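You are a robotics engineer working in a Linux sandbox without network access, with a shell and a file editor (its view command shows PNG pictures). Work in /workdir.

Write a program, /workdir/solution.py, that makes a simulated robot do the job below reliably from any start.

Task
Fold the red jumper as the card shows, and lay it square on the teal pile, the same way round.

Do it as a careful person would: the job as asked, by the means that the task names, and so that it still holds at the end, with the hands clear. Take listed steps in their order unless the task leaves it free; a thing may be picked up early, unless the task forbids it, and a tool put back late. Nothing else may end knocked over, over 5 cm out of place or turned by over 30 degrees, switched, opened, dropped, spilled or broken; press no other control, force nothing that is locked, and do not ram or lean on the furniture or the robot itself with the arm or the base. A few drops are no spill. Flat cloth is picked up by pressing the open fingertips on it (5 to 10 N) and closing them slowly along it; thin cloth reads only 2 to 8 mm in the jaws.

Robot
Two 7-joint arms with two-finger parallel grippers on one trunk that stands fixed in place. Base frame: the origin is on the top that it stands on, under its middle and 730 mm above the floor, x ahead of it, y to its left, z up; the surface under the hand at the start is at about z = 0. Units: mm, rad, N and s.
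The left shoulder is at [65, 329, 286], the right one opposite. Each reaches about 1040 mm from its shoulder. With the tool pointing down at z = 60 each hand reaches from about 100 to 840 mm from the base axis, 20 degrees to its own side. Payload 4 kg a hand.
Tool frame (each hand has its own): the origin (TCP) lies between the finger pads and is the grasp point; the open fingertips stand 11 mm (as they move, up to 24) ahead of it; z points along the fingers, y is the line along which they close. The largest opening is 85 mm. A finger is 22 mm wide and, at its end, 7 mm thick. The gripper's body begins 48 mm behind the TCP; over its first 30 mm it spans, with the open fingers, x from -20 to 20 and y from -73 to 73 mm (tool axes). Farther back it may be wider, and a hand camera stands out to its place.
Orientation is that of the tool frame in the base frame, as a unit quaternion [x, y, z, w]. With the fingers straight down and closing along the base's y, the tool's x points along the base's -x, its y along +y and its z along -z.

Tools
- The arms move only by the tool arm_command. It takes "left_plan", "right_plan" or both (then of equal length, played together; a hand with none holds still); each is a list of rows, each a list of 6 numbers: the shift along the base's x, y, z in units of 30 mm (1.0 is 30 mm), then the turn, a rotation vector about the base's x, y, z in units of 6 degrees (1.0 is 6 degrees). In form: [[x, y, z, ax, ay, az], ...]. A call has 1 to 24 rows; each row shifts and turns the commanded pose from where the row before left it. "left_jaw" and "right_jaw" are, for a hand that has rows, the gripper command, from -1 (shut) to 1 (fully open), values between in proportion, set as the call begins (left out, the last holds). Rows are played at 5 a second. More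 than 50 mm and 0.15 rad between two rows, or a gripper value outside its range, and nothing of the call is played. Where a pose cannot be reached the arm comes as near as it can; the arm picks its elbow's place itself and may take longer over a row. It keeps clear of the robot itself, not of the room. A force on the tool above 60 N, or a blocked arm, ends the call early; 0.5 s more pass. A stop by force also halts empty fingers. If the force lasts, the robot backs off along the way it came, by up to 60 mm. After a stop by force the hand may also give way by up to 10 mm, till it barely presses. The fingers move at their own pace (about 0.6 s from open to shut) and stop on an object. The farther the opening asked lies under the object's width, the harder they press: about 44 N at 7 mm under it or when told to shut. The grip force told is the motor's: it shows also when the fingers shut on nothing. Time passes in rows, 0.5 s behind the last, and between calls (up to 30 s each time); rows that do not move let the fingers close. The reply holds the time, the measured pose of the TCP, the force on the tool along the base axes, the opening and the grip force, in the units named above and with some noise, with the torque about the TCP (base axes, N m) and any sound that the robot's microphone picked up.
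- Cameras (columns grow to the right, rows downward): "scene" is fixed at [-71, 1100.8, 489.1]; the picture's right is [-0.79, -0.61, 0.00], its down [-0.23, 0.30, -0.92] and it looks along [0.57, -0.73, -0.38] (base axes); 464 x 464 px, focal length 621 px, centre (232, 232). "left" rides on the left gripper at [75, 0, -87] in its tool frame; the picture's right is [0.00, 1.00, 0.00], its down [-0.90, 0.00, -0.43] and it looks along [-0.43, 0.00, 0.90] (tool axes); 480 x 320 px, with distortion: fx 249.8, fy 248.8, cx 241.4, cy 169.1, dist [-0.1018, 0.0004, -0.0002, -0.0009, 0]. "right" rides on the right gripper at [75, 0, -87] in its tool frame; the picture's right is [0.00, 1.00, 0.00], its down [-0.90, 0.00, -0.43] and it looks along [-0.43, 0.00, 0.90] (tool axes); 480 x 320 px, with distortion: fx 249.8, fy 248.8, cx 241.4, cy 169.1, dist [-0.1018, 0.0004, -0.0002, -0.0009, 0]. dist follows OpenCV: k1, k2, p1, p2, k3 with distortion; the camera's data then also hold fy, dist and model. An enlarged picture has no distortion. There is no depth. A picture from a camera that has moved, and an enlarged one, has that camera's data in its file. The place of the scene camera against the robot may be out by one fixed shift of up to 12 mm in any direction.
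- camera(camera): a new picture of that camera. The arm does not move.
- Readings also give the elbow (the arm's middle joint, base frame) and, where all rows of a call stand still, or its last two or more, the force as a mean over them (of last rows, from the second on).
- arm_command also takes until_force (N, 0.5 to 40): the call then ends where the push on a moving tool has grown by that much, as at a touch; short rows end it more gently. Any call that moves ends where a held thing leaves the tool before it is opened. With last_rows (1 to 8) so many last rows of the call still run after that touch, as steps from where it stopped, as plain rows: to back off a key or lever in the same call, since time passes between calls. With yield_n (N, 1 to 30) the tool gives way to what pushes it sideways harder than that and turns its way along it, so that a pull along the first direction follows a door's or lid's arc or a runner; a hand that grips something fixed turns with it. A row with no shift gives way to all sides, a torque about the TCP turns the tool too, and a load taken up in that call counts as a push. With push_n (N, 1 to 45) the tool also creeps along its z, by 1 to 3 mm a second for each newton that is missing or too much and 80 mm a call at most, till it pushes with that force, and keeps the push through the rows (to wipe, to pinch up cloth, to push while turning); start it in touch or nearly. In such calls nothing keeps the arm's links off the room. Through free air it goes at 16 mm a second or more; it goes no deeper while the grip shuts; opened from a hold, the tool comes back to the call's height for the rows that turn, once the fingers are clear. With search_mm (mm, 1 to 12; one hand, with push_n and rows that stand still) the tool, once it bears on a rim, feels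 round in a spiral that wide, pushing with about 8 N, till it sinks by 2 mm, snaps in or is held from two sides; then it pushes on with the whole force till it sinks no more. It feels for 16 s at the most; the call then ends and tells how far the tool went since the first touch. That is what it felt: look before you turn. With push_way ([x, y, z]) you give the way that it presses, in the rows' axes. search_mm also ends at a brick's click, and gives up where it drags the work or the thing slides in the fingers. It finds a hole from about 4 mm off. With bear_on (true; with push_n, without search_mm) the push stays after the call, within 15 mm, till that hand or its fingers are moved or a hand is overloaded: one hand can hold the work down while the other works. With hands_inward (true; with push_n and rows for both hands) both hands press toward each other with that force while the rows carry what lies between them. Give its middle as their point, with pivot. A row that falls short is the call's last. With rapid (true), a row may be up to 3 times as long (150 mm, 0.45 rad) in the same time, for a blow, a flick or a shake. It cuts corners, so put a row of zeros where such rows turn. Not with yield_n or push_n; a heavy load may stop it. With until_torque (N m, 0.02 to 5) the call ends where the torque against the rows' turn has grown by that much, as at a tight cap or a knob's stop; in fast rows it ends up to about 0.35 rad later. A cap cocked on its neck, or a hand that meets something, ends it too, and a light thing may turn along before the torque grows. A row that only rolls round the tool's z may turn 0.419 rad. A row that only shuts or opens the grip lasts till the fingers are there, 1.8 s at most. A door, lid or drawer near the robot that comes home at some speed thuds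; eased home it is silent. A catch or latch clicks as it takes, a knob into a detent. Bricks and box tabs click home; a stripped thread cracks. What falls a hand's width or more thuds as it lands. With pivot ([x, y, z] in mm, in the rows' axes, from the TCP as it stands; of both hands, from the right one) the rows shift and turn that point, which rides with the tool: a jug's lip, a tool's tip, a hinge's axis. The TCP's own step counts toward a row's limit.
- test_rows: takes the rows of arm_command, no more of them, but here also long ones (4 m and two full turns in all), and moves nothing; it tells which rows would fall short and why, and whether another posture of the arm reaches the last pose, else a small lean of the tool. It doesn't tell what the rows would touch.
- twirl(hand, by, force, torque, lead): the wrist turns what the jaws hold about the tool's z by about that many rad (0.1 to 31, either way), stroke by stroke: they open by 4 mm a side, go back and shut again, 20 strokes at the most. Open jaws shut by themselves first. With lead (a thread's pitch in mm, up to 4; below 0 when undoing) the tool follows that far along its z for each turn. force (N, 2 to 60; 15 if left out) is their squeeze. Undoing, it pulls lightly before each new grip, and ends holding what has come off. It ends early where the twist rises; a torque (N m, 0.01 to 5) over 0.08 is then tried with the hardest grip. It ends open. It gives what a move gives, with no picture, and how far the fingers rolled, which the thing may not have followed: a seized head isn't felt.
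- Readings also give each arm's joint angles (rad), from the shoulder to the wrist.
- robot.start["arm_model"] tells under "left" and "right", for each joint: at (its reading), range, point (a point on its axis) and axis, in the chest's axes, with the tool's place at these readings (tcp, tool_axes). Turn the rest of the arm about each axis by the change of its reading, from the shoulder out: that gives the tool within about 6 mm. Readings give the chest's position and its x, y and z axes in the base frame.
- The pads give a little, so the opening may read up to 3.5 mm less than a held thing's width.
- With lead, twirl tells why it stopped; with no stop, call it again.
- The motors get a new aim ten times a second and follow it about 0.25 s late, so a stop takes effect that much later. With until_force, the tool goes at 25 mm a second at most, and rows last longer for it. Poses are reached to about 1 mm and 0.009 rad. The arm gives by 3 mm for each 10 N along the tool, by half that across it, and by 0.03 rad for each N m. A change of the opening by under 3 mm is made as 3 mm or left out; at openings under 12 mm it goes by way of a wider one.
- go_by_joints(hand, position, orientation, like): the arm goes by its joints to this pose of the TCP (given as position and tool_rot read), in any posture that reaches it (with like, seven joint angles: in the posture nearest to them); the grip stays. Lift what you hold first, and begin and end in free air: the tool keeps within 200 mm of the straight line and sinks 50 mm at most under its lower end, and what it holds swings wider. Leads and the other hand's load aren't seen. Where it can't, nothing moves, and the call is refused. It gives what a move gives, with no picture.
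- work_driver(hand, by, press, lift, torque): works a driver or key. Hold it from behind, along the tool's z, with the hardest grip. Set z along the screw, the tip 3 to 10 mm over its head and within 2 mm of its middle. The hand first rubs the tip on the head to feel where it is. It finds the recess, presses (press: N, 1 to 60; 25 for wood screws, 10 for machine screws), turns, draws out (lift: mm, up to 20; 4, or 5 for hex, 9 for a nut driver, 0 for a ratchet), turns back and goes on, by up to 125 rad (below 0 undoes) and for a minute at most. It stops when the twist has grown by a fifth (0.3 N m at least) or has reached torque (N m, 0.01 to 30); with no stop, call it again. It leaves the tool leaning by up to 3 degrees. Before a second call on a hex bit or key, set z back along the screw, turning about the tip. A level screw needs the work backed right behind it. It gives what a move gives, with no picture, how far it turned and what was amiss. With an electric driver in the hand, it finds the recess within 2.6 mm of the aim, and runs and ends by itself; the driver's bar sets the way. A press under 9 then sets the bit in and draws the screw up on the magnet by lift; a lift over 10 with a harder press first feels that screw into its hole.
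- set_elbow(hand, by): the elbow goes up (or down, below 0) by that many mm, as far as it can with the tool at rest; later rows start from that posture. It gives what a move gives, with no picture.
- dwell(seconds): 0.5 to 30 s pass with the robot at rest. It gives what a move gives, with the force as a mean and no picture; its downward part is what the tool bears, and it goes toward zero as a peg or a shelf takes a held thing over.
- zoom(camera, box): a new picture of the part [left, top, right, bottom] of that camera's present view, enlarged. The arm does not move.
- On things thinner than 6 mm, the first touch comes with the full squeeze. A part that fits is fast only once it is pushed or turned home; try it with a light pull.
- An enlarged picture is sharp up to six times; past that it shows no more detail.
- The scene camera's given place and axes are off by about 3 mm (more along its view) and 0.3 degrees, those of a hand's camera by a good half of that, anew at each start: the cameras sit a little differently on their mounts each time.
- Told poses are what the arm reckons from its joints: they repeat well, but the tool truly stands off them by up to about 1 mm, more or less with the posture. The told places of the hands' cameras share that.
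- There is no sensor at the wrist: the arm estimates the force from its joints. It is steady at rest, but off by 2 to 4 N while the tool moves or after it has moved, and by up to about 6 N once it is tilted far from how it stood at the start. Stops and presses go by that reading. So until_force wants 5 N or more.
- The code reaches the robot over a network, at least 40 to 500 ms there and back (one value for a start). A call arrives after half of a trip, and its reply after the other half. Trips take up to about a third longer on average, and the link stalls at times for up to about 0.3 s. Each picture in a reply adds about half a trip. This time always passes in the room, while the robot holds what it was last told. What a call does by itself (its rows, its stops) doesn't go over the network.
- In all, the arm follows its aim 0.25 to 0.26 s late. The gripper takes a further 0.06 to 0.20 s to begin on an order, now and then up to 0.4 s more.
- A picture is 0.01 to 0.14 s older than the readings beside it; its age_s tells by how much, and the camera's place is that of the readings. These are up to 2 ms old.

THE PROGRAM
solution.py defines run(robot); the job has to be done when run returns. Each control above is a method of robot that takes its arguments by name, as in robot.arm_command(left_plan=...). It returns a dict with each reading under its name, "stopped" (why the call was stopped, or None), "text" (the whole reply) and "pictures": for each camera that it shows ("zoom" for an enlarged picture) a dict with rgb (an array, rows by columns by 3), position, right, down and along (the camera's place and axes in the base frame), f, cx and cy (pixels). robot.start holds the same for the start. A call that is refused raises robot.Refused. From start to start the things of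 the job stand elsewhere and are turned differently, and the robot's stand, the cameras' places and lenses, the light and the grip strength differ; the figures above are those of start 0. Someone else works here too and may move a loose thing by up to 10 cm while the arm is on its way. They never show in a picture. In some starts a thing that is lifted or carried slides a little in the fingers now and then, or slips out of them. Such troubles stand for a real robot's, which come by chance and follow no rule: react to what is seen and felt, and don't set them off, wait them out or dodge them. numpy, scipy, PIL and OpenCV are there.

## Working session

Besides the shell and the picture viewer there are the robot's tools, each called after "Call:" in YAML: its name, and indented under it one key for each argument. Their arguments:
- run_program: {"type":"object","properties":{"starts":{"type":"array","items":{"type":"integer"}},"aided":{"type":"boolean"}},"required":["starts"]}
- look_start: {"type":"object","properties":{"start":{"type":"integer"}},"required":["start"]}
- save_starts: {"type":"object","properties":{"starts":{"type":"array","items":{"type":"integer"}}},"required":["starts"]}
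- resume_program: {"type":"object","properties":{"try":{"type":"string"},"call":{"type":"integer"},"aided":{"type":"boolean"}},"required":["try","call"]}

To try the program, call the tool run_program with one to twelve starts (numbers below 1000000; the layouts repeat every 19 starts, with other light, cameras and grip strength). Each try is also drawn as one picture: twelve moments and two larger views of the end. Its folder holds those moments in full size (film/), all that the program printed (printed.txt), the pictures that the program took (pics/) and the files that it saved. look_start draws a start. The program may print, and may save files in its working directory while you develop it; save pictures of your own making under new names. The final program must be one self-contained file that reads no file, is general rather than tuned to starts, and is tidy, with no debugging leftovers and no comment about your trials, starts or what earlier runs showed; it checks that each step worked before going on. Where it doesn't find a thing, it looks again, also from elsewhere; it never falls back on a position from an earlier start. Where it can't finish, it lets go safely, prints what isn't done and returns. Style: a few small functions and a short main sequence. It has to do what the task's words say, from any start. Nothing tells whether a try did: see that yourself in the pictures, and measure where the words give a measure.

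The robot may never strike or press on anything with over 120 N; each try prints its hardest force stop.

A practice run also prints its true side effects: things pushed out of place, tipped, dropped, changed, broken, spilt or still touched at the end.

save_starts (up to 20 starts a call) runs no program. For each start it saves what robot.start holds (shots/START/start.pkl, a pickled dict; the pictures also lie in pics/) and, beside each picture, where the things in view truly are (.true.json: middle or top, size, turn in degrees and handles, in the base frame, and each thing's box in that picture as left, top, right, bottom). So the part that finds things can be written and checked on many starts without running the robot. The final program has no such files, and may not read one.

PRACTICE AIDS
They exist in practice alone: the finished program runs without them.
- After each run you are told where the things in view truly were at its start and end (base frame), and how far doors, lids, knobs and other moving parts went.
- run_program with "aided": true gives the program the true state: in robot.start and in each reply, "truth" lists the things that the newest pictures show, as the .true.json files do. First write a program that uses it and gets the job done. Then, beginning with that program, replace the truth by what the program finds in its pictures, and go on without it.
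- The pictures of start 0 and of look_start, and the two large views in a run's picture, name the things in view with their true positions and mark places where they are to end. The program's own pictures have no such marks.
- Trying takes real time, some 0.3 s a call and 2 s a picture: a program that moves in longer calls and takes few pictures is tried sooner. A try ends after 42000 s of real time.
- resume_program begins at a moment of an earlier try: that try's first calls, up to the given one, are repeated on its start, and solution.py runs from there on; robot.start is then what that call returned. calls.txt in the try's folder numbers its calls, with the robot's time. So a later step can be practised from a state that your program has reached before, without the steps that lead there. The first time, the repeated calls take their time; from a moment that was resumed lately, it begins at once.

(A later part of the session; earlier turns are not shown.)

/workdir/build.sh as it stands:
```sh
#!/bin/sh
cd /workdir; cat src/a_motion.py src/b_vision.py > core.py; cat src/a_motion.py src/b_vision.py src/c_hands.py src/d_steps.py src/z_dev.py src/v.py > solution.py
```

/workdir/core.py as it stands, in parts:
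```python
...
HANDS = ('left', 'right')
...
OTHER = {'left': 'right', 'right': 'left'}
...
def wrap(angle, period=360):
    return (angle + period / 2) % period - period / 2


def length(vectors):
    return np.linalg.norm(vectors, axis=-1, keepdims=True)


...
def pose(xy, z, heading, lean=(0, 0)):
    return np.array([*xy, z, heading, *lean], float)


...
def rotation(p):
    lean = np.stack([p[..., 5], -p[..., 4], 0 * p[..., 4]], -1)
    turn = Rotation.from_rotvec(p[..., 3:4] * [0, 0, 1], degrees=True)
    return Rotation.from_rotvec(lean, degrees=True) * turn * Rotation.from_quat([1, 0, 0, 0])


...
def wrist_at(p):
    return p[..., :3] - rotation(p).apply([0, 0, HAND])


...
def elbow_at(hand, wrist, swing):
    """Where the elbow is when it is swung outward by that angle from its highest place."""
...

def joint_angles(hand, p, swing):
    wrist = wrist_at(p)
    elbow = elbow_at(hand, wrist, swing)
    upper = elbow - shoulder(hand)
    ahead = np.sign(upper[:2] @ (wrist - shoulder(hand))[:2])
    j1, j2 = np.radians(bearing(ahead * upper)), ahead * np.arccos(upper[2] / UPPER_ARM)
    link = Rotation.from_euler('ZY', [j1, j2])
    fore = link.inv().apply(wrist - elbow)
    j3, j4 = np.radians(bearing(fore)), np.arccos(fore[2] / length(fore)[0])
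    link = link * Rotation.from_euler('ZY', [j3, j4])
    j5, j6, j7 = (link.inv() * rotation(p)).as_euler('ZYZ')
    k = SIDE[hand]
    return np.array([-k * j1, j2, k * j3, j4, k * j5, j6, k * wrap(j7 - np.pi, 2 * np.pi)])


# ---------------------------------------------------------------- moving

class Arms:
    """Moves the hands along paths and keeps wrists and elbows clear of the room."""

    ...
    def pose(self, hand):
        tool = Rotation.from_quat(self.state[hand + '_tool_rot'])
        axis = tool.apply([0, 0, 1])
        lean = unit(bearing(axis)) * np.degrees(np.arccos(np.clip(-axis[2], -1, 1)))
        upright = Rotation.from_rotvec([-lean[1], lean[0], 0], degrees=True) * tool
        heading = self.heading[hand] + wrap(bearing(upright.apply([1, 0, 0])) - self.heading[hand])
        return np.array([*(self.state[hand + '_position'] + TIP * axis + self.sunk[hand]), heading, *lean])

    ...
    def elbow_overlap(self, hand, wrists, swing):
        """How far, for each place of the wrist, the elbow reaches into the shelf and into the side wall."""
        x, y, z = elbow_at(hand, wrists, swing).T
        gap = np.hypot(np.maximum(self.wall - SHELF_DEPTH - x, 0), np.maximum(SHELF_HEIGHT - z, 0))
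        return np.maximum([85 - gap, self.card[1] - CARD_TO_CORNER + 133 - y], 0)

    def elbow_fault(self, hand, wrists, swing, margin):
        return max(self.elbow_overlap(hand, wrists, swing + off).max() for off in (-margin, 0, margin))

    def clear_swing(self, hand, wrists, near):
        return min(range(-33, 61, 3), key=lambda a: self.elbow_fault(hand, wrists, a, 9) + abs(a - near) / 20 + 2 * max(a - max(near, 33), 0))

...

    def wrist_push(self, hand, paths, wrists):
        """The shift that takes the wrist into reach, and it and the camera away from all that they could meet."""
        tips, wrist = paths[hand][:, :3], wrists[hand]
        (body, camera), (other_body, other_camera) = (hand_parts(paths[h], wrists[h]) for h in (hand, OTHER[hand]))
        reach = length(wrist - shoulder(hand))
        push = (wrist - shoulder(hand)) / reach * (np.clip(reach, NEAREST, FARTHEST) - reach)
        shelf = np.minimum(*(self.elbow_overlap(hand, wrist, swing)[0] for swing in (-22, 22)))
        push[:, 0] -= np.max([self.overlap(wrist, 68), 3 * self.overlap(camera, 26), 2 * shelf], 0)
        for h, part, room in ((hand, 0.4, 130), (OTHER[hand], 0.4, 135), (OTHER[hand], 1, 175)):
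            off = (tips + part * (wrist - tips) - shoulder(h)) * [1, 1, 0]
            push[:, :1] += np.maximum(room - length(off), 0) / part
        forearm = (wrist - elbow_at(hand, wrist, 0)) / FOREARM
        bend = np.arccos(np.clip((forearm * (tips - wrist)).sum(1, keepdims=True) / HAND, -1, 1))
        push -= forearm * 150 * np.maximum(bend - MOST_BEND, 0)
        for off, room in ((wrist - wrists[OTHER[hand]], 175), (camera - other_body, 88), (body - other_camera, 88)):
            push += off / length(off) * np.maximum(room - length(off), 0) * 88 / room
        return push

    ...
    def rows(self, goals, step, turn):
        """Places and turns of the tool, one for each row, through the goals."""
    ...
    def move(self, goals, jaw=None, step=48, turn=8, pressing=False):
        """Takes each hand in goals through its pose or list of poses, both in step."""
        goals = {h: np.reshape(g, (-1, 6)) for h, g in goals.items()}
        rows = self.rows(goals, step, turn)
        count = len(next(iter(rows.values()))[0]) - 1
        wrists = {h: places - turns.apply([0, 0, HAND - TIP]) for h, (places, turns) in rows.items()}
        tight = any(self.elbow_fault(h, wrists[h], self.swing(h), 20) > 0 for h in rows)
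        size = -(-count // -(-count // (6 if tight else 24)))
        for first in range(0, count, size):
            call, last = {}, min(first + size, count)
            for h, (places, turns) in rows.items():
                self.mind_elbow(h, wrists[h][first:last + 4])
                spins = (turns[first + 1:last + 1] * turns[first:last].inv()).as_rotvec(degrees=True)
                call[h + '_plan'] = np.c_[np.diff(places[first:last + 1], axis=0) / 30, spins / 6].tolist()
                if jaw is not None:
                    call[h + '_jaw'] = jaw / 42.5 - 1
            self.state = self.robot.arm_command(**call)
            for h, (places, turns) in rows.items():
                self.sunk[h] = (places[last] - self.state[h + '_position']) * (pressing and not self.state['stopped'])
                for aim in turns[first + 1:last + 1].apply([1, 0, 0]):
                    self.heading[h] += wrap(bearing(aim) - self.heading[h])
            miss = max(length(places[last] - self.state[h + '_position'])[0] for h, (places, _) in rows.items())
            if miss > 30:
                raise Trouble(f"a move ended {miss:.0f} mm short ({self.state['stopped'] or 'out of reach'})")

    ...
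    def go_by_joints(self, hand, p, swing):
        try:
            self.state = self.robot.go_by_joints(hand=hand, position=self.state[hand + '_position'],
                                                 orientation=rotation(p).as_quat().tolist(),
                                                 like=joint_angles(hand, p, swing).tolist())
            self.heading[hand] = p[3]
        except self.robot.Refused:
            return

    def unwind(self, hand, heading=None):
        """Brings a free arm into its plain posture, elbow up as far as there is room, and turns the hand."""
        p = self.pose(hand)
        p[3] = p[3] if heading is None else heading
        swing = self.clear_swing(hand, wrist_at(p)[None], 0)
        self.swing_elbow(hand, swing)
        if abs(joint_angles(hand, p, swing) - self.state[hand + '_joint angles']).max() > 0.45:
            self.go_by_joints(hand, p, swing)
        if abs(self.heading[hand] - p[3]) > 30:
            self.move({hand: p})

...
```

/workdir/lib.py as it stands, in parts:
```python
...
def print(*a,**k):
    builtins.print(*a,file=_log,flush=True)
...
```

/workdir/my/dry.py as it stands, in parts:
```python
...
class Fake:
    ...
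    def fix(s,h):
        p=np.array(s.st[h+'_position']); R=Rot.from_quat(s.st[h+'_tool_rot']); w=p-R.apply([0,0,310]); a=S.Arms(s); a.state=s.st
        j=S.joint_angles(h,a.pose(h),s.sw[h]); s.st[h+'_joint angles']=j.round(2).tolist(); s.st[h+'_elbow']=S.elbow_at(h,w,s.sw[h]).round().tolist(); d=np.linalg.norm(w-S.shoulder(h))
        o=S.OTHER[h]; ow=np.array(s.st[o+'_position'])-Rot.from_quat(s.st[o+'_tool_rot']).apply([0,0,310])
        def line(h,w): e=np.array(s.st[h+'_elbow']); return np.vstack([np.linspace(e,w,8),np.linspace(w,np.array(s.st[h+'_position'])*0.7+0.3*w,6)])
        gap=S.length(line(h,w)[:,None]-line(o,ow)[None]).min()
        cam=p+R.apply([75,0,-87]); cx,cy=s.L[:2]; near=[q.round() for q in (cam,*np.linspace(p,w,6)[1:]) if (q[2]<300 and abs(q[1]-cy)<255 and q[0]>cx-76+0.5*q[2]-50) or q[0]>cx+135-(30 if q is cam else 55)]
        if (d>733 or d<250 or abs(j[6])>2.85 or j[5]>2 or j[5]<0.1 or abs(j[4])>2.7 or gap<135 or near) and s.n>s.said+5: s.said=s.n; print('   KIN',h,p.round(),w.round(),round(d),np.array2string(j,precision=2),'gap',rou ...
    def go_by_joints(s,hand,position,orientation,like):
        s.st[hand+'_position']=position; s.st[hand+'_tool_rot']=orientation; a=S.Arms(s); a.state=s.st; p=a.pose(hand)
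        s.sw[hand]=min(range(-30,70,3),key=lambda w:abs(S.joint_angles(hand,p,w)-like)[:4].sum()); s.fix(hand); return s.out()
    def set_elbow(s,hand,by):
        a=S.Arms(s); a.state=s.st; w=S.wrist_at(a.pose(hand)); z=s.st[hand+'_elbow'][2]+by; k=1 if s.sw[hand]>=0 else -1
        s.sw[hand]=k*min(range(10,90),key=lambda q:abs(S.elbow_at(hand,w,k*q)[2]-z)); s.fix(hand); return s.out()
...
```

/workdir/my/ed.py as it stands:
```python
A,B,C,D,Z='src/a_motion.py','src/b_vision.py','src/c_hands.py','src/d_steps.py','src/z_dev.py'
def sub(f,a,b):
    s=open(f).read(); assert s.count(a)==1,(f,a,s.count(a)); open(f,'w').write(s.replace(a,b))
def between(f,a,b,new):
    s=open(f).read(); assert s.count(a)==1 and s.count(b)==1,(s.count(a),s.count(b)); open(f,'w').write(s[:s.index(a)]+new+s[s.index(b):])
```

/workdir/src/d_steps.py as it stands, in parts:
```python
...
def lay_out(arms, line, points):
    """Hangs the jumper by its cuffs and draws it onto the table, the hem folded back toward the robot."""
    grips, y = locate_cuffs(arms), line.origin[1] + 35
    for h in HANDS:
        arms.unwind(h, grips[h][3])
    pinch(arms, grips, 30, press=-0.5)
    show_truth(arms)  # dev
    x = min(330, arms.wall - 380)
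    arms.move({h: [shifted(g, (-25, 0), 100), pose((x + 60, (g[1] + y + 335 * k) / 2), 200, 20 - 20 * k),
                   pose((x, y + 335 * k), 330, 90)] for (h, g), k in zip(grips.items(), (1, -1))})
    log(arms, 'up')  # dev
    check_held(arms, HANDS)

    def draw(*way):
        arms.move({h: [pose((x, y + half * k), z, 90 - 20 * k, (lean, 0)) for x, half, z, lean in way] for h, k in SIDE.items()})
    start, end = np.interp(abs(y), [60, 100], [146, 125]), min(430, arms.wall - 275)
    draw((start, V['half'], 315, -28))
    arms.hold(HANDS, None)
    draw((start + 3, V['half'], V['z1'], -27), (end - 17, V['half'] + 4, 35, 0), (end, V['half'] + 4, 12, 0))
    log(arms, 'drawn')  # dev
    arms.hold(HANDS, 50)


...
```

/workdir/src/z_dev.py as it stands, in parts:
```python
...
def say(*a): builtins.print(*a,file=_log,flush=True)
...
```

```bash
cd /workdir && ls runs/027_start26; grep -n "go_by_joints" runs/027_start26/calls.txt | cut -c1-330 | head -8; sed -n 1,22p runs/027_start26/log.txt | cut -c1-250; for s in 21 26 28 29 32 36 64 67; do echo $s $(grep -c go_by runs/027_start$s/calls.txt) $(grep -c set_elbow runs/027_start$s/calls.txt) $(wc -l < runs/027_start$s/calls.txt); done
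```

```text
calls.txt
film
film.png
log.txt
pics
printed.txt
solution.py
4:4 14.1 s go_by_joints
6:6 22.5 s go_by_joints
17:17 39.8 s go_by_joints
31:31 78.5 s go_by_joints
33:33 84.1 s go_by_joints
36:36 90.7 s go_by_joints
48:48 118.3 s go_by_joints
56:56 136.7 s go_by_joints
variant {'half': 308, 'z1': 180, 'hem_a': 24, 'spread': 3, 'pull': 20, 'flip_z': 6, 'cuff_v': 38, 'sweep': 32, 'land': 24, 'bite': 36, 'tilt': 7, 'press': 1.5, 'apart': 66, 'corner': 12, 'lag': 8, 'twist': 90, 'down': -108, 'more': 0, 'roll': -45, 'o
[heap] t=31.1 real=30 l:[382, 199, 180, 90, 0, 0] F[1, 0, 0] w40.0 sw8 r:[381, -22, 180, -90, 0, 0] F[-2, 0, 1] w39.5 sw-1
    tips [354.9 150.5] [431.9  -1.2] [ 12.1 -13.7]
    elbow right 11 -> -3 [362.  79. 342.]
[heap held] t=46.1 real=327 l:[235, 329, 201, 45, 0, 0] F[0, -1, -1] w85.2 sw-4 r:[363, 80, 15, 0, 0, 0] F[-2, -2, 12] w16.0 sw-1
   TROUBLE go_by_joints stopped (right hand): the arm was blocked; the commanded pose is now the measured one [] [([365.0, 155.1, 203.9], [0.464, 0.225, -0.052, 1.967, 0.002, 0.942, 1.11], [145.9, 293.0, 696.1]), ([429.9, 0.8, 248.3], [-2.019, -0.471
    elbow left 2 -> -15 [362. 158. 333.]
[down] t=93.4 real=1066 l:[364, 156, 0, -93, 0, 0] F[1, -1, 2] w30.8 sw-11 r:[441, 3, 0, -40, 0, 0] F[-3, 0, 1] w30.5 sw-21
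[shut] t=95.0 real=1067 l:[364, 155, 0, -93, 0, 0] F[0, 1, 0] w0.0 sw-11 r:[441, 3, 1, -40, 0, 0] F[-2, 0, 0] w0.0 sw-21
[pinched] t=95.0 real=1067 l:[364, 155, 0, -93, 0, 0] F[0, 1, 0] w0.0 sw-11 r:[441, 3, 1, -40, 0, 0] F[-2, 0, 0] w0.0 sw-21
      left [0.773, 0.628, 0.353, 2.194, -0.567, 0.396, 1.67] [243.0, 159.7, 625.2]
      right [-2.19, -0.853, -2.67, 1.63, -0.52, 0.784, -0.942] [230.9, -60.1, 560.2]
[up] t=106.2 real=1080 l:[215, 360, 329, 90, 0, 0] F[0, -2, -1] w0.0 sw29 r:[216, -311, 329, 90, 0, 1] F[-2, 0, 0] w0.0 sw36
    elbow left -5 -> 12 [308. 342. 346.]
[drawn] t=120.5 real=1099 l:[320, 336, 13, 70, 2, -1] F[1, 0, 0] w0.0 sw12 r:[320, -287, 12, 110, 0, 0] F[-2, 0, 1] w0.0 sw-23
[look] t=153.1 real=1127 l:[235, 120, 380, 88, 0, 6] F[-1, 0, 0] w40.5 sw0 r:[235, -141, 380, -90, 0, -6] F[-1, -1, 0] w39.5 sw1
    lay_out fault -45 160:135/-135 220:140/-141 280:331/-331 ends 116 320
    hem [139.3 104. ] [ 139.3 -124. ] 320.7
[down] t=164.3 real=1137 l:[123, 104, 0, -90, -1, 2] F[0, 0, 7] w34.5 sw13 r:[123, -123, 2, -69, 8, -8] F[-2, 0, 1] w33.5 sw-3
[shut] t=166.0 real=1139 l:[139, 104, 0, -90, 0, 3] F[-1, -1, -1] w0.0 sw13 r:[140, -123, 2, -69, 7, -8] F[-2, 0, -1] w0.0 sw-4
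[pinched] t=166.0 real=1139 l:[139, 104, 0, -90, 0, 3] F[-1, -1, -1] w0.0 sw13 r:[140, -123, 2, -69, 7, -8] F[-2, 0, -1] w0.0 sw-4
      left [0.97, 0.586, -0.382, 2.47, 0.949, 0.281, -0.665] [195.0, 143.0, 637.9]
21 14 6 162
26 36 34 229
28 17 11 180
29 11 10 93
32 14 6 170
36 9 1 152
64 35 29 216
67 16 10 113
```

```bash
cd /workdir && cp -r src old/src027 && cat > /tmp/e.py <<'EOF'
import sys; sys.path.insert(0,'my')
from ed import *
sub(A,'''def joint_angles(hand, p, swing):
    wrist = wrist_at(p)
    elbow''','''def joint_angles(hand, wrist, turn, swing):
    elbow''')
sub(A,"(link.inv() * rotation(p)).as_euler","(link.inv() * turn).as_euler")
sub(A,'''

# ---------------------------------------------------------------- moving
''','''

def drifting(hand, wrists, turns, swing):
    """The swings of the elbow along a path on which the arm moves its joints as little as it can."""
    swings = [swing]
    for i in range(1, len(wrists)):
        before = joint_angles(hand, wrists[i - 1], turns[i - 1], swings[-1])
        same, more = (wrap(joint_angles(hand, wrists[i], turns[i], swings[-1] + a) - before, np.pi) for a in (0, 1))
        swings.append(swings[-1] - np.clip((more - same) @ same / ((more - same) @ (more - same)), -6, 6))
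    return np.array(swings)[:, None]


# ---------------------------------------------------------------- moving
''')
between(A,"    def elbow_fault(","    def wrist_push(",'''    def elbow_fault(self, hand, wrists, swings, margin):
        return max(self.elbow_overlap(hand, wrists, swings + off).max() for off in (-margin, 0, margin))

    def swing_elbow(self, hand, swing):
        """Lifts or lowers the elbow toward that swing, as far as that goes without passing over the top."""
        wrist, now = wrist_at(self.pose(hand)), self.swing(hand)
        aim = np.sign(now) * max(swing * np.sign(now), 12)
        if abs(aim - now) > 4 and (swing * now > 0 or abs(now) > 12):
            by = elbow_at(hand, wrist, aim)[2] - elbow_at(hand, wrist, now)[2]
            self.state = self.robot.set_elbow(hand=hand, by=float(by))

    def mind_elbow(self, hand, wrists, turns):
        """Swings the elbow, inward if it can, out of the way of what it would meet along this path."""
        now, p = self.swing(hand), self.pose(hand)
        drift = drifting(hand, wrists, turns, now) - now
        free = p[2] > 45 and length(p[:3] - self.pose(OTHER[hand])[:3])[0] > 200

        def cost(a):
            outward = a + drift.max() > (-3 if a == now else -9)
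            return self.elbow_fault(hand, wrists, a + drift, 4 if a == now else 9) + 5 * outward + abs(a - now) / 15
        swing = min([now] + [a for a in range(-36, 61, 3) if abs(a) > 10 and (free or a * now > 0)], key=cost)
        if swing != now: say('    elbow', hand, now, '->', swing, wrists[-1].round(), 'drift', drift[-1].round())  # dev
        self.swing_elbow(hand, swing)
        if free and abs(self.swing(hand) - swing) > 6:
            self.go_by_joints(hand, p, np.clip(swing, -12, 12))
            self.swing_elbow(hand, swing)

''')
sub(A,"shelf = np.minimum(*(self.elbow_overlap(hand, wrist, swing)[0] for swing in (-22, 22)))","shelf = self.elbow_overlap(hand, wrist, -22)[0]")
sub(A,'''        tight = any(self.elbow_fault(h, wrists[h], self.swing(h), 20) > 0 for h in rows)
''','''        tight = [h for h in rows if self.elbow_fault(h, wrists[h], 10, 12) > 0]
''')
sub(A,'''            for h, (places, turns) in rows.items():
                self.mind_elbow(h, wrists[h][first:last + 4])
''','''            for h in tight:
                self.mind_elbow(h, wrists[h][first:last + 3], rows[h][1][first:last + 3])
            for h, (places, turns) in rows.items():
''')
sub(A,"like=joint_angles(hand, p, swing).tolist())","like=joint_angles(hand, wrist_at(p), rotation(p), swing).tolist())")
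sub(A,'''        swing = self.clear_swing(hand, wrist_at(p)[None], 0)
        self.swing_elbow(hand, swing)
        if abs(joint_angles(hand, p, swing) - self''','''        swing = min(range(0, -37, -3), key=lambda a: self.elbow_fault(hand, wrist_at(p)[None], a, 9))
        self.swing_elbow(hand, swing)
        if abs(joint_angles(hand, wrist_at(p), rotation(p), swing) - self''')
sub(D,'''    for h in HANDS:
        arms.unwind(h, grips[h][3])''','''    for h in ('right', 'left'):
        arms.unwind(h, grips[h][3])''')
EOF
python3 /tmp/e.py && sed -i 's/S.joint_angles(h,a.pose(h),s.sw\[h\])/S.joint_angles(h,w,R,s.sw[h])/; s/S.joint_angles(hand,p,w)/S.joint_angles(hand,S.wrist_at(p),S.rotation(p),w)/' my/dry.py && ./build.sh && cat > /tmp/t.py <<'EOF'
import sys; sys.path.insert(0,'/workdir')
import numpy as np, core as S
class R: start={h+k:v for h in S.HANDS for k,v in (('_position',[300,0,300]),('_joint angles',[0]*7))}
a=S.Arms(R)
for name,card in (('L17',(522,620)),('L13',(518,684)),('L14',(473,670)),('L2',(466,309)),('L10',(422,670)),('L7',(371,474))):
    a.card=np.array(card,float); print(name,a.wall)
    for h in S.HANDS:
        for y in (300,150,0,-150,-300):
            print('  ',h,y,' '.join(f"{x}:"+'/'.join(str(int(a.elbow_fault(h,np.array([[x,y,z]],float),10,12))) for z in (334,500,680)) for x in (200,300,400,500,int(a.wall-90))))
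EOF
python3 /tmp/t.py
```

```text
L17 745.0
   left 300 200:0/0/0 300:0/0/0 400:0/0/0 500:0/0/0 655:0/0/0
   left 150 200:0/0/0 300:0/0/0 400:0/0/0 500:0/0/0 655:0/0/0
   left 0 200:0/0/0 300:0/0/0 400:0/0/0 500:0/0/0 655:0/0/0
   left -150 200:0/0/0 300:0/0/0 400:0/0/0 500:0/0/0 655:0/0/0
   left -300 200:0/0/0 300:0/0/0 400:0/0/0 500:0/0/0 655:0/0/0
   right 300 200:0/0/0 300:0/0/0 400:0/0/0 500:0/0/0 655:0/0/0
   right 150 200:0/0/0 300:0/0/0 400:0/0/0 500:0/0/0 655:0/0/0
   right 0 200:0/0/0 300:0/0/0 400:0/0/0 500:0/0/0 655:0/0/0
   right -150 200:0/0/20 300:0/0/0 400:0/0/0 500:0/0/0 655:0/0/0
   right -300 200:0/35/41 300:0/16/13 400:0/4/0 500:0/0/0 655:0/0/0
L13 741.0
   left 300 200:0/0/0 300:0/0/0 400:0/0/0 500:0/0/0 651:0/0/0
   left 150 200:0/0/0 300:0/0/0 400:0/0/0 500:0/0/0 651:0/0/0
   left 0 200:0/0/0 300:0/0/0 400:0/0/0 500:0/0/0 651:0/0/0
   left -150 200:0/0/0 300:0/0/0 400:0/0/0 500:0/0/0 651:0/0/0
   left -300 200:0/0/0 300:0/0/0 400:0/0/0 500:0/0/0 651:0/0/0
   right 300 200:0/0/0 300:0/0/0 400:0/0/0 500:0/0/0 651:0/0/0
   right 150 200:0/0/0 300:0/0/0 400:0/0/0 500:0/0/0 651:0/0/0
   right 0 200:0/0/0 300:0/0/0 400:0/0/0 500:0/0/0 651:0/0/0
   right -150 200:0/33/84 300:0/14/44 400:0/0/6 500:0/0/0 651:0/0/0
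   right -300 200:8/99/105 300:55/80/77 400:60/68/57 500:54/54/37 651:29/22/0
L14 696.0
   left 300 200:0/0/0 300:0/0/0 400:0/0/0 500:0/0/0 606:2/0/0
   left 150 200:0/0/0 300:0/0/0 400:0/0/0 500:0/0/0 606:0/0/0
   left 0 200:0/0/0 300:0/0/0 400:0/0/0 500:0/0/0 606:0/0/0
   left -150 200:0/0/0 300:0/0/0 400:0/0/0 500:0/0/0 606:0/0/0
   left -300 200:0/0/0 300:0/0/0 400:0/0/0 500:0/0/0 606:0/0/0
   right 300 200:0/0/0 300:0/0/0 400:0/0/0 500:0/0/0 606:0/0/0
   right 150 200:0/0/0 300:0/0/0 400:0/0/0 500:0/0/0 606:0/0/0
   right 0 200:0/0/0 300:0/0/0 400:0/0/0 500:0/0/0 606:0/0/0
   right -150 200:0/19/70 300:0/0/30 400:0/0/0 500:0/0/0 606:0/0/0
   right -300 200:0/85/91 300:41/66/63 400:46/54/43 500:40/40/23 606:24/19/0
L2 689.0
   left 300 200:0/0/0 300:0/0/0 400:0/0/0 500:0/0/0 599:7/0/0
   left 150 200:0/0/0 300:0/0/0 400:0/0/0 500:6/0/0 599:0/0/0
   left 0 200:0/0/0 300:0/0/0 400:0/0/0 500:0/0/0 599:0/0/0
   left -150 200:0/0/0 300:0/0/0 400:0/0/0 500:0/0/0 599:0/0/0
   left -300 200:0/0/0 300:0/0/0 400:0/0/0 500:0/0/0 599:0/0/0
   right 300 200:0/0/0 300:0/0/0 400:0/0/0 500:0/0/0 599:0/0/0
   right 150 200:0/0/0 300:0/0/0 400:0/0/0 500:0/0/0 599:0/0/0
   right 0 200:0/0/0 300:0/0/0 400:0/0/0 500:0/0/0 599:0/0/0
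   right -150 200:0/0/0 300:0/0/0 400:0/0/0 500:6/0/0 599:0/0/0
   right -300 200:0/0/0 300:0/0/0 400:0/0/0 500:0/0/0 599:7/0/0
L10 645.0
   left 300 200:8/0/0 300:0/0/0 400:3/0/0 500:30/0/0 555:40/0/0
   left 150 200:0/0/0 300:5/0/0 400:30/0/0 500:39/0/0 555:32/11/0
   left 0 200:0/0/0 300:0/0/0 400:19/0/0 500:10/10/0 555:0/26/11
   left -150 200:0/0/0 300:0/0/0 400:0/0/0 500:0/0/0 555:0/0/0
   left -300 200:0/0/0 300:0/0/0 400:0/0/0 500:0/0/0 555:0/0/0
   right 300 200:0/0/0 300:0/0/0 400:0/0/0 500:0/0/0 555:0/0/0
   right 150 200:0/0/0 300:0/0/0 400:0/0/0 500:0/0/0 555:0/0/0
   right 0 200:0/0/0 300:0/0/0 400:19/0/0 500:10/10/0 555:0/26/11
   right -150 200:0/19/70 300:5/0/30 400:30/0/0 500:39/0/0 555:32/11/0
   right -300 200:8/85/91 300:41/66/63 400:46/54/43 500:40/40/23 555:40/30/10
L7 594.0
   left 300 200:59/0/0 300:34/0/0 400:54/0/0 500:75/0/0 504:75/0/0
   left 150 200:27/0/0 300:56/0/0 400:75/0/0 500:61/31/0 504:60/33/0
   left 0 200:3/0/0 300:44/0/0 400:46/17/0 500:26/60/29 504:24/62/31
   left -150 200:0/0/0 300:0/0/0 400:0/21/0 500:0/1/0 504:0/0/0
   left -300 200:0/0/0 300:0/0/0 400:0/0/0 500:0/0/0 504:0/0/0
   right 300 200:0/0/0 300:0/0/0 400:0/0/0 500:0/0/0 504:0/0/0
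   right 150 200:0/0/0 300:0/0/0 400:0/21/0 500:0/1/0 504:0/0/0
   right 0 200:3/0/0 300:44/0/0 400:46/17/0 500:26/60/29 504:24/62/31
   right -150 200:27/0/0 300:56/0/0 400:75/0/0 500:61/31/0 504:60/33/0
   right -300 200:59/0/0 300:34/0/0 400:54/0/0 500:75/0/0 504:75/0/0
```

```bash
cd /workdir && cat > /tmp/e.py <<'EOF'
import sys; sys.path.insert(0,'my')
from ed import *
sub(A,"if self.elbow_fault(h, wrists[h], 10, 12) > 0]","if any(self.elbow_fault(h, wrists[h], a, 12) for a in (10, self.swing(h)))]")
sub(A,"            outward = a + drift.max() > (-3 if a == now else -9)\n","            outward = (a + drift.max() > (-3 if a == now else -9)) * self.elbow_fault(hand, wrists, 10, 12)\n")
sub(A,"+ 5 * outward +","+ outward / 4 +")
EOF
python3 /tmp/e.py && ./build.sh && time Q=1 START=17 python3 my/dry.py 10 2 2>&1 | cut -c1-200 | tail -70; cp -r src old/src028
```

```text
    hem [187.3 152. ] [187.3 -74. ] 368.7
   KIN left [168. 148. 142.] [140.  98. 446.] 293 [ 1.24  0.15  0.    2.37  0.2   0.75 -2.85] gap 175 []
   KIN left [185. 148.  25.] [158.  98. 330.] 256 [1.17 0.56 0.   2.49 0.61 0.25 3.05] gap 181 []
    elbow left 0 -> -30 [565. 155. 377.] drift [-0.]
    elbow right 0 -> -21 [565. -77. 377.] drift [0.]
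    turn_hem_out fault -45 220:54/-52 280:190/-188 340:308/-306 ends 218 572
    frame [217.7  39.4] 1.3100957223589636e-14 30:120/-119 55:177/-176 100:263/-262 160:336/-336 220:143/-142 280:137/-136 340:131/-132 ends 0 354
    elbow right 0 -> -12 [515. 178. 430.] drift [-4.]
   KIN right [538. 114. 134.] [538. 141. 443.] 690 [ 0.85  1.05  0.24  0.71 -0.14  1.45 -0.7 ] gap 234 [array([613., 121., 220.])]
    elbow left 0 -> -15 [284. 216. 333.] drift [4.]
   KIN right [553. 165.  42.] [515. 196. 348.] 698 [ 0.92  1.21  0.22  0.64 -0.05  1.28 -0.82] gap 184 [array([616., 175., 137.])]
    elbow right -12 -> -36 [515. -50. 311.] drift [22.]
   KIN left [278. 129.  74.] [262.  78. 379.] 336 [ 1.22  0.5   0.43  2.23 -0.1   0.54 -0.74] gap 92 []
   KIN left [277.  59.  80.] [246. -71. 359.] 448 [ 1.36  0.69  0.33  1.86  0.11  0.96 -1.15] gap 98 []
    fold_side left fault -9 30:87/-119 55:87/-176 100:245/-262 160:211/-336 220:87/-142 280:87/-136 340:87/-132 ends 0 354
    elbow left 0 -> -12 [ 515. -101.  430.] drift [-3.]
   KIN left [538. -35. 134.] [538. -63. 443.] 639 [ 0.8   0.9   0.26  1.05 -0.14  1.27 -0.59] gap 216 [array([613., -43., 220.])]
    elbow right 0 -> -12 [ 280. -140.  333.] drift [2.]
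   KIN left [553. -87.  42.] [ 515. -119.  348.] 642 [ 0.88  1.05  0.24  1.03 -0.05  1.06 -0.73] gap 172 [array([616., -97., 137.])]
    elbow left -12 -> -36 [515. 130. 311.] drift [24.]
   KIN left [553. -35.  68.] [515.  16. 371.] 559 [ 1.01  0.96  0.79  1.43 -0.93  0.93  0.03] gap 135 [array([616., -19., 162.])]
   KIN left [553.  32.  75.] [515. 162. 353.] 489 [ 0.85  0.91  0.83  1.71 -1.37  1.01  0.62] gap 136 [array([616.,  72., 161.])]
    elbow right 0 -> -12 [283. -56. 712.] drift [0.]
    fold_side right fault -8 30:87/-88 55:87/-88 100:245/-242 160:211/-208 220:87/-88 280:87/-88 340:87/-88 ends 0 354
    elbow right 0 -> -12 [ 283. -182.  531.] drift [-0.]
    elbow right -12 -> -21 [ 283. -273.  550.] drift [7.]
    elbow left 0 -> -12 [566. -22. 357.] drift [-5.]
    lay_sleeve left fault -38 30:87/-88 55:87/-88 100:87/-242 160:87/-208 220:87/-88 280:87/-88 340:87/-88 ends 0 354
    elbow right 0 -> -12 [ 320. -160.  482.] drift [1.]
    lay_sleeve right fault -38 30:87/-88 55:87/-88 100:87/-88 160:87/-88 220:87/-88 280:87/-88 340:87/-88 ends 0 354
    elbow left 0 -> -21 [575. 159. 446.] drift [2.]
    elbow right 0 -> -21 [575. -81. 446.] drift [2.]
    elbow left -21 -> -33 [575. 159. 379.] drift [0.]
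   KIN right [270. -27.  90.] [160. -80. 375.] 284 [ 1.76  0.52  0.76  2.4  -1.33  0.1  -1.39] gap 153 []
    fold_hem fault -39 30:89/-88 55:89/-88 100:89/-88 160:89/-88 ends 0 186
   KIN right [275. -31.  34.] [ 238. -102.  334.] 293 [ 0.91  0.57 -0.    2.37 -2.45  0.07  3.11] gap 283 []
   KIN left [243. 105.  70.] [205. 105. 378.] 283 [ 1.    0.4  -0.    2.4   0.36  0.29 -2.92] gap 177 []
   KIN left [275. 105.  23.] [237. 105. 331.] 290 [0.9  0.57 0.   2.38 0.72 0.15 3.1 ] gap 170 []
    band -20 8
    band 7 0
rows 677
===== 2
variant {'half': 308, 'z1': 180, 'hem_a': 24, 'spread': 3, 'pull': 20, 'flip_z': 6, 'cuff_v': 38, 'sweep': 32, 'land': 24, 'bite': 36, 'tilt': 7, 'press': 1.5, 'apart': 66, 'corner': 16, 'lag': 11, 't
    tips [394.1  47.1] [ 445.7 -115.9] [18.5  5.9]
    lay_out fault -43 220:131/-131 280:137/-137 340:143/-143 ends 204 410
    hem [227.3 -24. ] [ 227.3 -248. ] 410.7
   KIN right [ 210. -240.   75.] [ 206. -136.  367.] 256 [ 0.93  0.41 -0.    2.49  0.42  0.55 -2.9 ] gap 169 []
    elbow right 0 -> -15 [ 611. -251.  377.] drift [-0.]
    elbow right -12 -> -18 [ 621. -251.  340.] drift [0.]
    turn_hem_out fault -47 280:94/-94 340:225/-225 ends 260 616
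    frame [ 261.7 -136. ] 1.3027551975274564e-14 30:125/-124 55:181/-181 100:267/-267 160:336/-336 220:143/-143 280:137/-137 340:131/-131 ends -2 354
   KIN right [597. -29. 124.] [565.   3. 430.] 622 [ 0.58  0.86 -0.    1.14  0.16  1.12 -0.65] gap 181 [array([663., -19., 218.])]
   KIN right [597. -11.  25.] [565.  21. 332.] 617 [ 0.61  1.01  0.    1.16  0.18  0.95 -0.71] gap 188 [array([663.,  -1., 119.])]
   KIN right [597. -78.  63.] [ 565. -170.  358.] 534 [ 0.31  0.81 -0.    1.53 -0.43  0.65  0.01] gap 192 [array([ 663., -106.,  153.])]
   KIN right [ 597. -127.  108.] [ 565. -257.  387.] 520 [ 0.14  0.73 -0.    1.59 -0.63  0.75  0.29] gap 189 [array([ 663., -167.,  193.])]
    fold_side left fault -7 30:89/-124 55:89/-181 100:253/-267 160:191/-336 220:89/-143 280:89/-137 340:89/-131 ends -2 354
   KIN left [ 597. -193.   64.] [565. -98. 357.] 665 [ 0.7   1.09  0.    0.89 -0.22  0.89 -0.59] gap 218 [array([ 663., -165.,  154.])]
   KIN left [ 597. -145.  108.] [565. -15. 387.] 620 [ 0.6   0.93  0.    1.15 -0.43  0.77 -0.36] gap 210 [array([ 663., -105.,  193.])]
    fold_side right fault -7 30:89/-89 55:89/-89 100:253/-251 160:191/-189 220:89/-89 280:89/-89 340:89/-89 ends -2 354
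    lay_sleeve left fault -37 30:89/-89 55:89/-89 100:89/-251 160:89/-189 220:89/-89 280:89/-89 340:89/-89 ends -2 354
    elbow right 0 -> -12 [609. -74. 357.] drift [-5.]
    lay_sleeve right fault -37 30:89/-89 55:89/-89 100:89/-89 160:89/-89 220:89/-89 280:89/-89 340:89/-89 ends -2 354
   KIN left [344. -70. 128.] [248. -17. 418.] 416 [ 1.07  0.48  0.    1.97  0.47  0.43 -3.05] gap 167 []
   KIN left [269. -54. 140.] [181. -14. 435.] 394 [ 1.23  0.39 -0.    2.04  0.46  0.53  3.11] gap 160 []
    fold_hem fault -41 30:89/-89 55:89/-89 100:89/-89 160:89/-89 ends -2 182
   KIN left [285. -71.  70.] [247. -71. 378.] 452 [ 1.13  0.63  0.    1.84  0.19  0.62 -2.86] gap 231 []
   KIN right [ 287. -200.   19.] [ 268. -187.  328.] 256 [ 0.6   0.57 -0.    2.49  0.88  0.09  0.09] gap 180 []
    band -20 8
    band 7 0
rows 672
real	0m35.462s
user	0m35.404s
sys	0m0.255s
```

Call:
run_program:
  starts: [457,476,465,484,469,492,458,462,464,459,466,463]
  aided: true

```text
start 457: the program ran to its end; ended at 381 s after 201 calls; force stops 0; side effects: none; picture: runs/028_start457/film.png
truly, at the start (base frame, mm): red jumper middle [493.0, 283.0, 24.0], its own corners (two of the hem, then the upper outer ends) [[519.0, 377.0, 5.0], [569.0, 186.0, 3.0], [512.0, 237.0, 9.0], [439.0, 285.0, 3.0]], the middle of its top edge [561.0, 298.0, 1.0], 20% lying open; folding card middle [610.0, 670.0, 133.0], turned -90.0 degrees; folded teal jumper middle [336.0, 649.0, 38.0], turned -54.0 degrees; folded teal jumper middle [338.0, 664.0, 13.0], turned -56.0 degrees
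truly, at the end (base frame, mm): red jumper middle [320.0, 647.0, 66.0], its own corners (two of the hem, then the upper outer ends) [[304.0, 627.0, 73.0], [314.0, 631.0, 65.0], [358.0, 651.0, 56.0], [330.0, 698.0, 62.0]], the middle of its top edge [411.0, 709.0, 46.0], 22% lying open; folded teal jumper middle [336.0, 649.0, 38.0], turned -54.0 degrees; folded teal jumper middle [338.0, 664.0, 13.0], turned -56.0 degrees; folding card middle [610.0, 670.0, 133.0], turned -90.0 degrees

start 476: the program ran to its end; ended at 399 s after 196 calls; force stops 0; side effects: none; picture: runs/028_start476/film.png
truly, at the start (base frame, mm): red jumper middle [493.0, 283.0, 24.0], its own corners (two of the hem, then the upper outer ends) [[519.0, 377.0, 5.0], [569.0, 186.0, 3.0], [512.0, 238.0, 9.0], [438.0, 285.0, 3.0]], the middle of its top edge [561.0, 298.0, 1.0], 20% lying open; folded teal jumper middle [335.0, 649.0, 38.0], turned -54.0 degrees; folding card middle [609.0, 670.0, 133.0], turned -90.0 degrees; folded teal jumper middle [338.0, 664.0, 13.0], turned -56.0 degrees
truly, at the end (base frame, mm): red jumper middle [329.0, 649.0, 67.0], its own corners (two of the hem, then the upper outer ends) [[317.0, 608.0, 70.0], [301.0, 638.0, 57.0], [390.0, 659.0, 59.0], [339.0, 718.0, 60.0]], the middle of its top edge [410.0, 687.0, 53.0], 22% lying open; folded teal jumper middle [335.0, 649.0, 38.0], turned -54.0 degrees; folded teal jumper middle [338.0, 664.0, 13.0], turned -56.0 degrees; folding card middle [609.0, 670.0, 133.0], turned -90.0 degrees

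start 465: the program ran to its end; ended at 261 s after 156 calls; force stops 0; side effects: none; picture: runs/028_start465/film.png
truly, at the start (base frame, mm): red jumper middle [459.0, 272.0, 24.0], its own corners (two of the hem, then the upper outer ends) [[469.0, 369.0, 5.0], [550.0, 189.0, 3.0], [485.0, 230.0, 9.0], [404.0, 265.0, 3.0]], the middle of its top edge [523.0, 298.0, 1.0], 20% lying open; folded teal jumper middle [330.0, 678.0, 38.0], turned -81.0 degrees; folded teal jumper middle [332.0, 694.0, 13.0], turned -84.0 degrees; folding card middle [610.0, 702.0, 133.0], turned -90.0 degrees
truly, at the end (base frame, mm): red jumper middle [158.0, 82.0, 12.0], its own corners (two of the hem, then the upper outer ends) [[228.0, 393.0, 17.0], [223.0, -234.0, 1.0], [175.0, -62.0, 2.0], [141.0, 225.0, 1.0]], the middle of its top edge [132.0, 70.0, 1.0], 41% lying open
The jumper is not folded onto the pile: the step 'lay out' did not work

start 484: the program ran to its end; ended at 380 s after 176 calls; force stops 0; side effects: jumper is still touched; picture: runs/028_start484/film.png
truly, at the start (base frame, mm): red jumper middle [459.0, 272.0, 24.0], its own corners (two of the hem, then the upper outer ends) [[469.0, 369.0, 5.0], [550.0, 189.0, 3.0], [485.0, 230.0, 9.0], [404.0, 265.0, 3.0]], the middle of its top edge [524.0, 298.0, 1.0], 20% lying open; folded teal jumper middle [330.0, 678.0, 38.0], turned -81.0 degrees; folding card middle [610.0, 702.0, 133.0], turned -90.0 degrees; folded teal jumper middle [333.0, 694.0, 13.0], turned -84.0 degrees
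truly, at the end (base frame, mm): red jumper middle [125.0, 118.0, 11.0], its own corners (two of the hem, then the upper outer ends) [[166.0, 444.0, 9.0], [103.0, -263.0, 2.0], [162.0, -35.0, 1.0], [156.0, 273.0, 1.0]], the middle of its top edge [123.0, 124.0, 5.0], 39% lying open
The jumper is not folded onto the pile: the step 'lay out' did not work

start 469: the program ran to its end; ended at 437 s after 193 calls; force stops 0; side effects: none; picture: runs/028_start469/film.png
truly, at the start (base frame, mm): red jumper middle [481.0, 312.0, 24.0], its own corners (two of the hem, then the upper outer ends) [[479.0, 409.0, 5.0], [582.0, 241.0, 3.0], [512.0, 274.0, 9.0], [428.0, 298.0, 3.0]], the middle of its top edge [542.0, 346.0, 1.0], 20% lying open; folded teal jumper middle [328.0, 644.0, 38.0], turned -90.0 degrees; folded teal jumper middle [335.0, 652.0, 13.0], turned -93.0 degrees; folding card middle [606.0, 684.0, 133.0], turned -88.0 degrees
truly, at the end (base frame, mm): red jumper middle [310.0, 648.0, 67.0], its own corners (two of the hem, then the upper outer ends) [[288.0, 613.0, 78.0], [281.0, 641.0, 67.0], [359.0, 616.0, 61.0], [353.0, 680.0, 60.0]], the middle of its top edge [412.0, 656.0, 53.0], 22% lying open; folded teal jumper middle [328.0, 644.0, 38.0], turned -90.0 degrees; folded teal jumper middle [335.0, 652.0, 13.0], turned -93.0 degrees; folding card middle [606.0, 684.0, 133.0], turned -88.0 degrees

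start 492: the program ran to its end; ended at 331 s after 173 calls; force stops 0; side effects: none; picture: runs/028_start492/film.png
truly, at the start (base frame, mm): red jumper middle [502.0, 233.0, 24.0], its own corners (two of the hem, then the upper outer ends) [[504.0, 331.0, 5.0], [601.0, 158.0, 3.0], [532.0, 194.0, 9.0], [449.0, 221.0, 3.0]], the middle of its top edge [564.0, 265.0, 1.0], 20% lying open; folding card middle [609.0, 620.0, 133.0], turned -90.0 degrees; folded teal jumper middle [328.0, 685.0, 38.0], turned -115.0 degrees; folded teal jumper middle [332.0, 688.0, 13.0], turned -118.0 degrees
truly, at the end (base frame, mm): red jumper middle [313.0, 696.0, 68.0], its own corners (two of the hem, then the upper outer ends) [[255.0, 659.0, 69.0], [309.0, 688.0, 67.0], [329.0, 664.0, 57.0], [398.0, 733.0, 58.0]], the middle of its top edge [402.0, 664.0, 56.0], 20% lying open; folded teal jumper middle [328.0, 685.0, 38.0], turned -115.0 degrees; folded teal jumper middle [332.0, 688.0, 13.0], turned -118.0 degrees; folding card middle [609.0, 620.0, 133.0], turned -90.0 degrees

start 458: the program ran to its end; ended at 356 s after 169 calls; force stops 0; side effects: none; picture: runs/028_start458/film.png
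truly, at the start (base frame, mm): red jumper middle [384.0, -31.0, 24.0], its own corners (two of the hem, then the upper outer ends) [[404.0, 64.0, 5.0], [466.0, -124.0, 3.0], [405.0, -76.0, 9.0], [329.0, -33.0, 3.0]], the middle of its top edge [451.0, -12.0, 1.0], 20% lying open; folding card middle [554.0, 309.0, 133.0], turned -90.0 degrees; folded teal jumper middle [273.0, 418.0, 38.0], turned -115.0 degrees
truly, at the end (base frame, mm): red jumper middle [346.0, -133.0, 25.0], its own corners (two of the hem, then the upper outer ends) [[284.0, -142.0, 19.0], [281.0, -46.0, 8.0], [311.0, -166.0, 18.0], [349.0, -109.0, 5.0]], the middle of its top edge [261.0, -87.0, 2.0], 17% lying open
The jumper is not folded onto the pile: the fingers did not catch the cloth

start 462: the program ran to its end; ended at 320 s after 145 calls; force stops 0; side effects: none; picture: runs/028_start462/film.png
truly, at the start (base frame, mm): red jumper middle [479.0, -91.0, 24.0], its own corners (two of the hem, then the upper outer ends) [[520.0, -2.0, 5.0], [540.0, -199.0, 3.0], [491.0, -139.0, 9.0], [426.0, -80.0, 3.0]], the middle of its top edge [549.0, -87.0, 1.0], 20% lying open; folded teal jumper middle [331.0, 268.0, 38.0], turned -66.0 degrees; folded teal jumper middle [331.0, 287.0, 13.0], turned -69.0 degrees; folding card middle [614.0, 325.0, 133.0], turned -89.0 degrees
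truly, at the end (base frame, mm): red jumper middle [310.0, 264.0, 66.0], its own corners (two of the hem, then the upper outer ends) [[286.0, 221.0, 72.0], [290.0, 251.0, 70.0], [365.0, 264.0, 56.0], [333.0, 328.0, 66.0]], the middle of its top edge [403.0, 307.0, 56.0], 23% lying open; folded teal jumper middle [331.0, 268.0, 38.0], turned -66.0 degrees; folded teal jumper middle [331.0, 287.0, 13.0], turned -69.0 degrees; folding card middle [614.0, 325.0, 133.0], turned -89.0 degrees

start 464: the program ran to its end; ended at 313 s after 149 calls; force stops 0; side effects: none; picture: runs/028_start464/film.png
truly, at the start (base frame, mm): red jumper middle [486.0, -28.0, 24.0], its own corners (two of the hem, then the upper outer ends) [[475.0, 69.0, 5.0], [593.0, -89.0, 3.0], [520.0, -63.0, 9.0], [434.0, -46.0, 3.0]], the middle of its top edge [544.0, 12.0, 1.0], 20% lying open; folding card middle [614.0, 417.0, 133.0], turned -91.0 degrees; folded teal jumper middle [334.0, 461.0, 38.0], turned -109.0 degrees; folded teal jumper middle [339.0, 465.0, 13.0], turned -112.0 degrees
truly, at the end (base frame, mm): red jumper middle [326.0, 483.0, 66.0], its own corners (two of the hem, then the upper outer ends) [[266.0, 462.0, 63.0], [306.0, 482.0, 61.0], [365.0, 445.0, 55.0], [367.0, 499.0, 63.0]], the middle of its top edge [430.0, 458.0, 53.0], 24% lying open; folded teal jumper middle [335.0, 461.0, 38.0], turned -109.0 degrees; folded teal jumper middle [339.0, 465.0, 13.0], turned -112.0 degrees; folding card middle [614.0, 417.0, 133.0], turned -91.0 degrees

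start 459: the program ran to its end; ended at 345 s after 148 calls; force stops 0; side effects: none; picture: runs/028_start459/film.png
truly, at the start (base frame, mm): red jumper middle [531.0, 23.0, 24.0], its own corners (two of the hem, then the upper outer ends) [[514.0, 119.0, 5.0], [641.0, -33.0, 3.0], [567.0, -10.0, 9.0], [480.0, 1.0, 3.0]], the middle of its top edge [586.0, 65.0, 1.0], 20% lying open; folded teal jumper middle [326.0, 434.0, 38.0], turned -102.0 degrees
truly, at the end (base frame, mm): red jumper middle [310.0, 440.0, 67.0], its own corners (two of the hem, then the upper outer ends) [[286.0, 415.0, 79.0], [277.0, 464.0, 64.0], [345.0, 382.0, 59.0], [368.0, 457.0, 64.0]], the middle of its top edge [412.0, 416.0, 53.0], 21% lying open; folded teal jumper middle [326.0, 434.0, 38.0], turned -102.0 degrees; folded teal jumper middle [333.0, 440.0, 13.0], turned -105.0 degrees; folding card middle [604.0, 410.0, 133.0], turned -89.0 degrees

start 466: the program ran to its end; ended at 220 s after 100 calls; force stops 0; side effects: none; picture: runs/028_start466/film.png
truly, at the start (base frame, mm): red jumper middle [417.0, 257.0, 24.0], its own corners (two of the hem, then the upper outer ends) [[463.0, 343.0, 5.0], [471.0, 146.0, 3.0], [426.0, 208.0, 9.0], [365.0, 270.0, 3.0]], the middle of its top edge [487.0, 257.0, 1.0], 20% lying open; folded teal jumper middle [229.0, 645.0, 38.0], turned -123.0 degrees; folding card middle [510.0, 670.0, 133.0], turned -90.0 degrees; folded teal jumper middle [236.0, 647.0, 13.0], turned -125.0 degrees
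truly, at the end (base frame, mm): red jumper middle [288.0, 394.0, 28.0], its own corners (two of the hem, then the upper outer ends) [[282.0, 337.0, 6.0], [399.0, 461.0, 3.0], [260.0, 433.0, 7.0], [218.0, 409.0, 53.0]], the middle of its top edge [252.0, 447.0, 20.0], 22% lying open
The jumper is not folded onto the pile: the jumper does not lie as it should

start 463: the program ran to its end; ended at 97 s after 52 calls; force stops 0; side effects: none; picture: runs/028_start463/film.png
truly, at the start (base frame, mm): red jumper middle [355.0, 73.0, 24.0], its own corners (two of the hem, then the upper outer ends) [[355.0, 171.0, 5.0], [455.0, -1.0, 3.0], [386.0, 34.0, 9.0], [302.0, 60.0, 3.0]], the middle of its top edge [417.0, 106.0, 1.0], 20% lying open; folding card middle [459.0, 474.0, 133.0], turned -92.0 degrees; folded teal jumper middle [186.0, 491.0, 38.0], turned -83.0 degrees; folded teal jumper middle [189.0, 505.0, 13.0], turned -85.0 degrees
truly, at the end (base frame, mm): red jumper middle [255.0, -2.0, 7.0], its own corners (two of the hem, then the upper outer ends) [[298.0, 329.0, 23.0], [321.0, -265.0, 11.0], [215.0, -169.0, 1.0], [206.0, 144.0, 1.0]], the middle of its top edge [171.0, -14.0, 9.0], 57% lying open; folding card middle [459.0, 474.0, 133.0], turned -92.0 degrees; folded teal jumper middle [186.0, 491.0, 38.0], turned -83.0 degrees; folded teal jumper middle [189.0, 505.0, 13.0], turned -85.0 degrees
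The jumper is not folded onto the pile: a move ended 34 mm short (stopped in row 5 (left hand): the arm was blocked (upper arm on something outside); the commanded pose is now the measured one)
```

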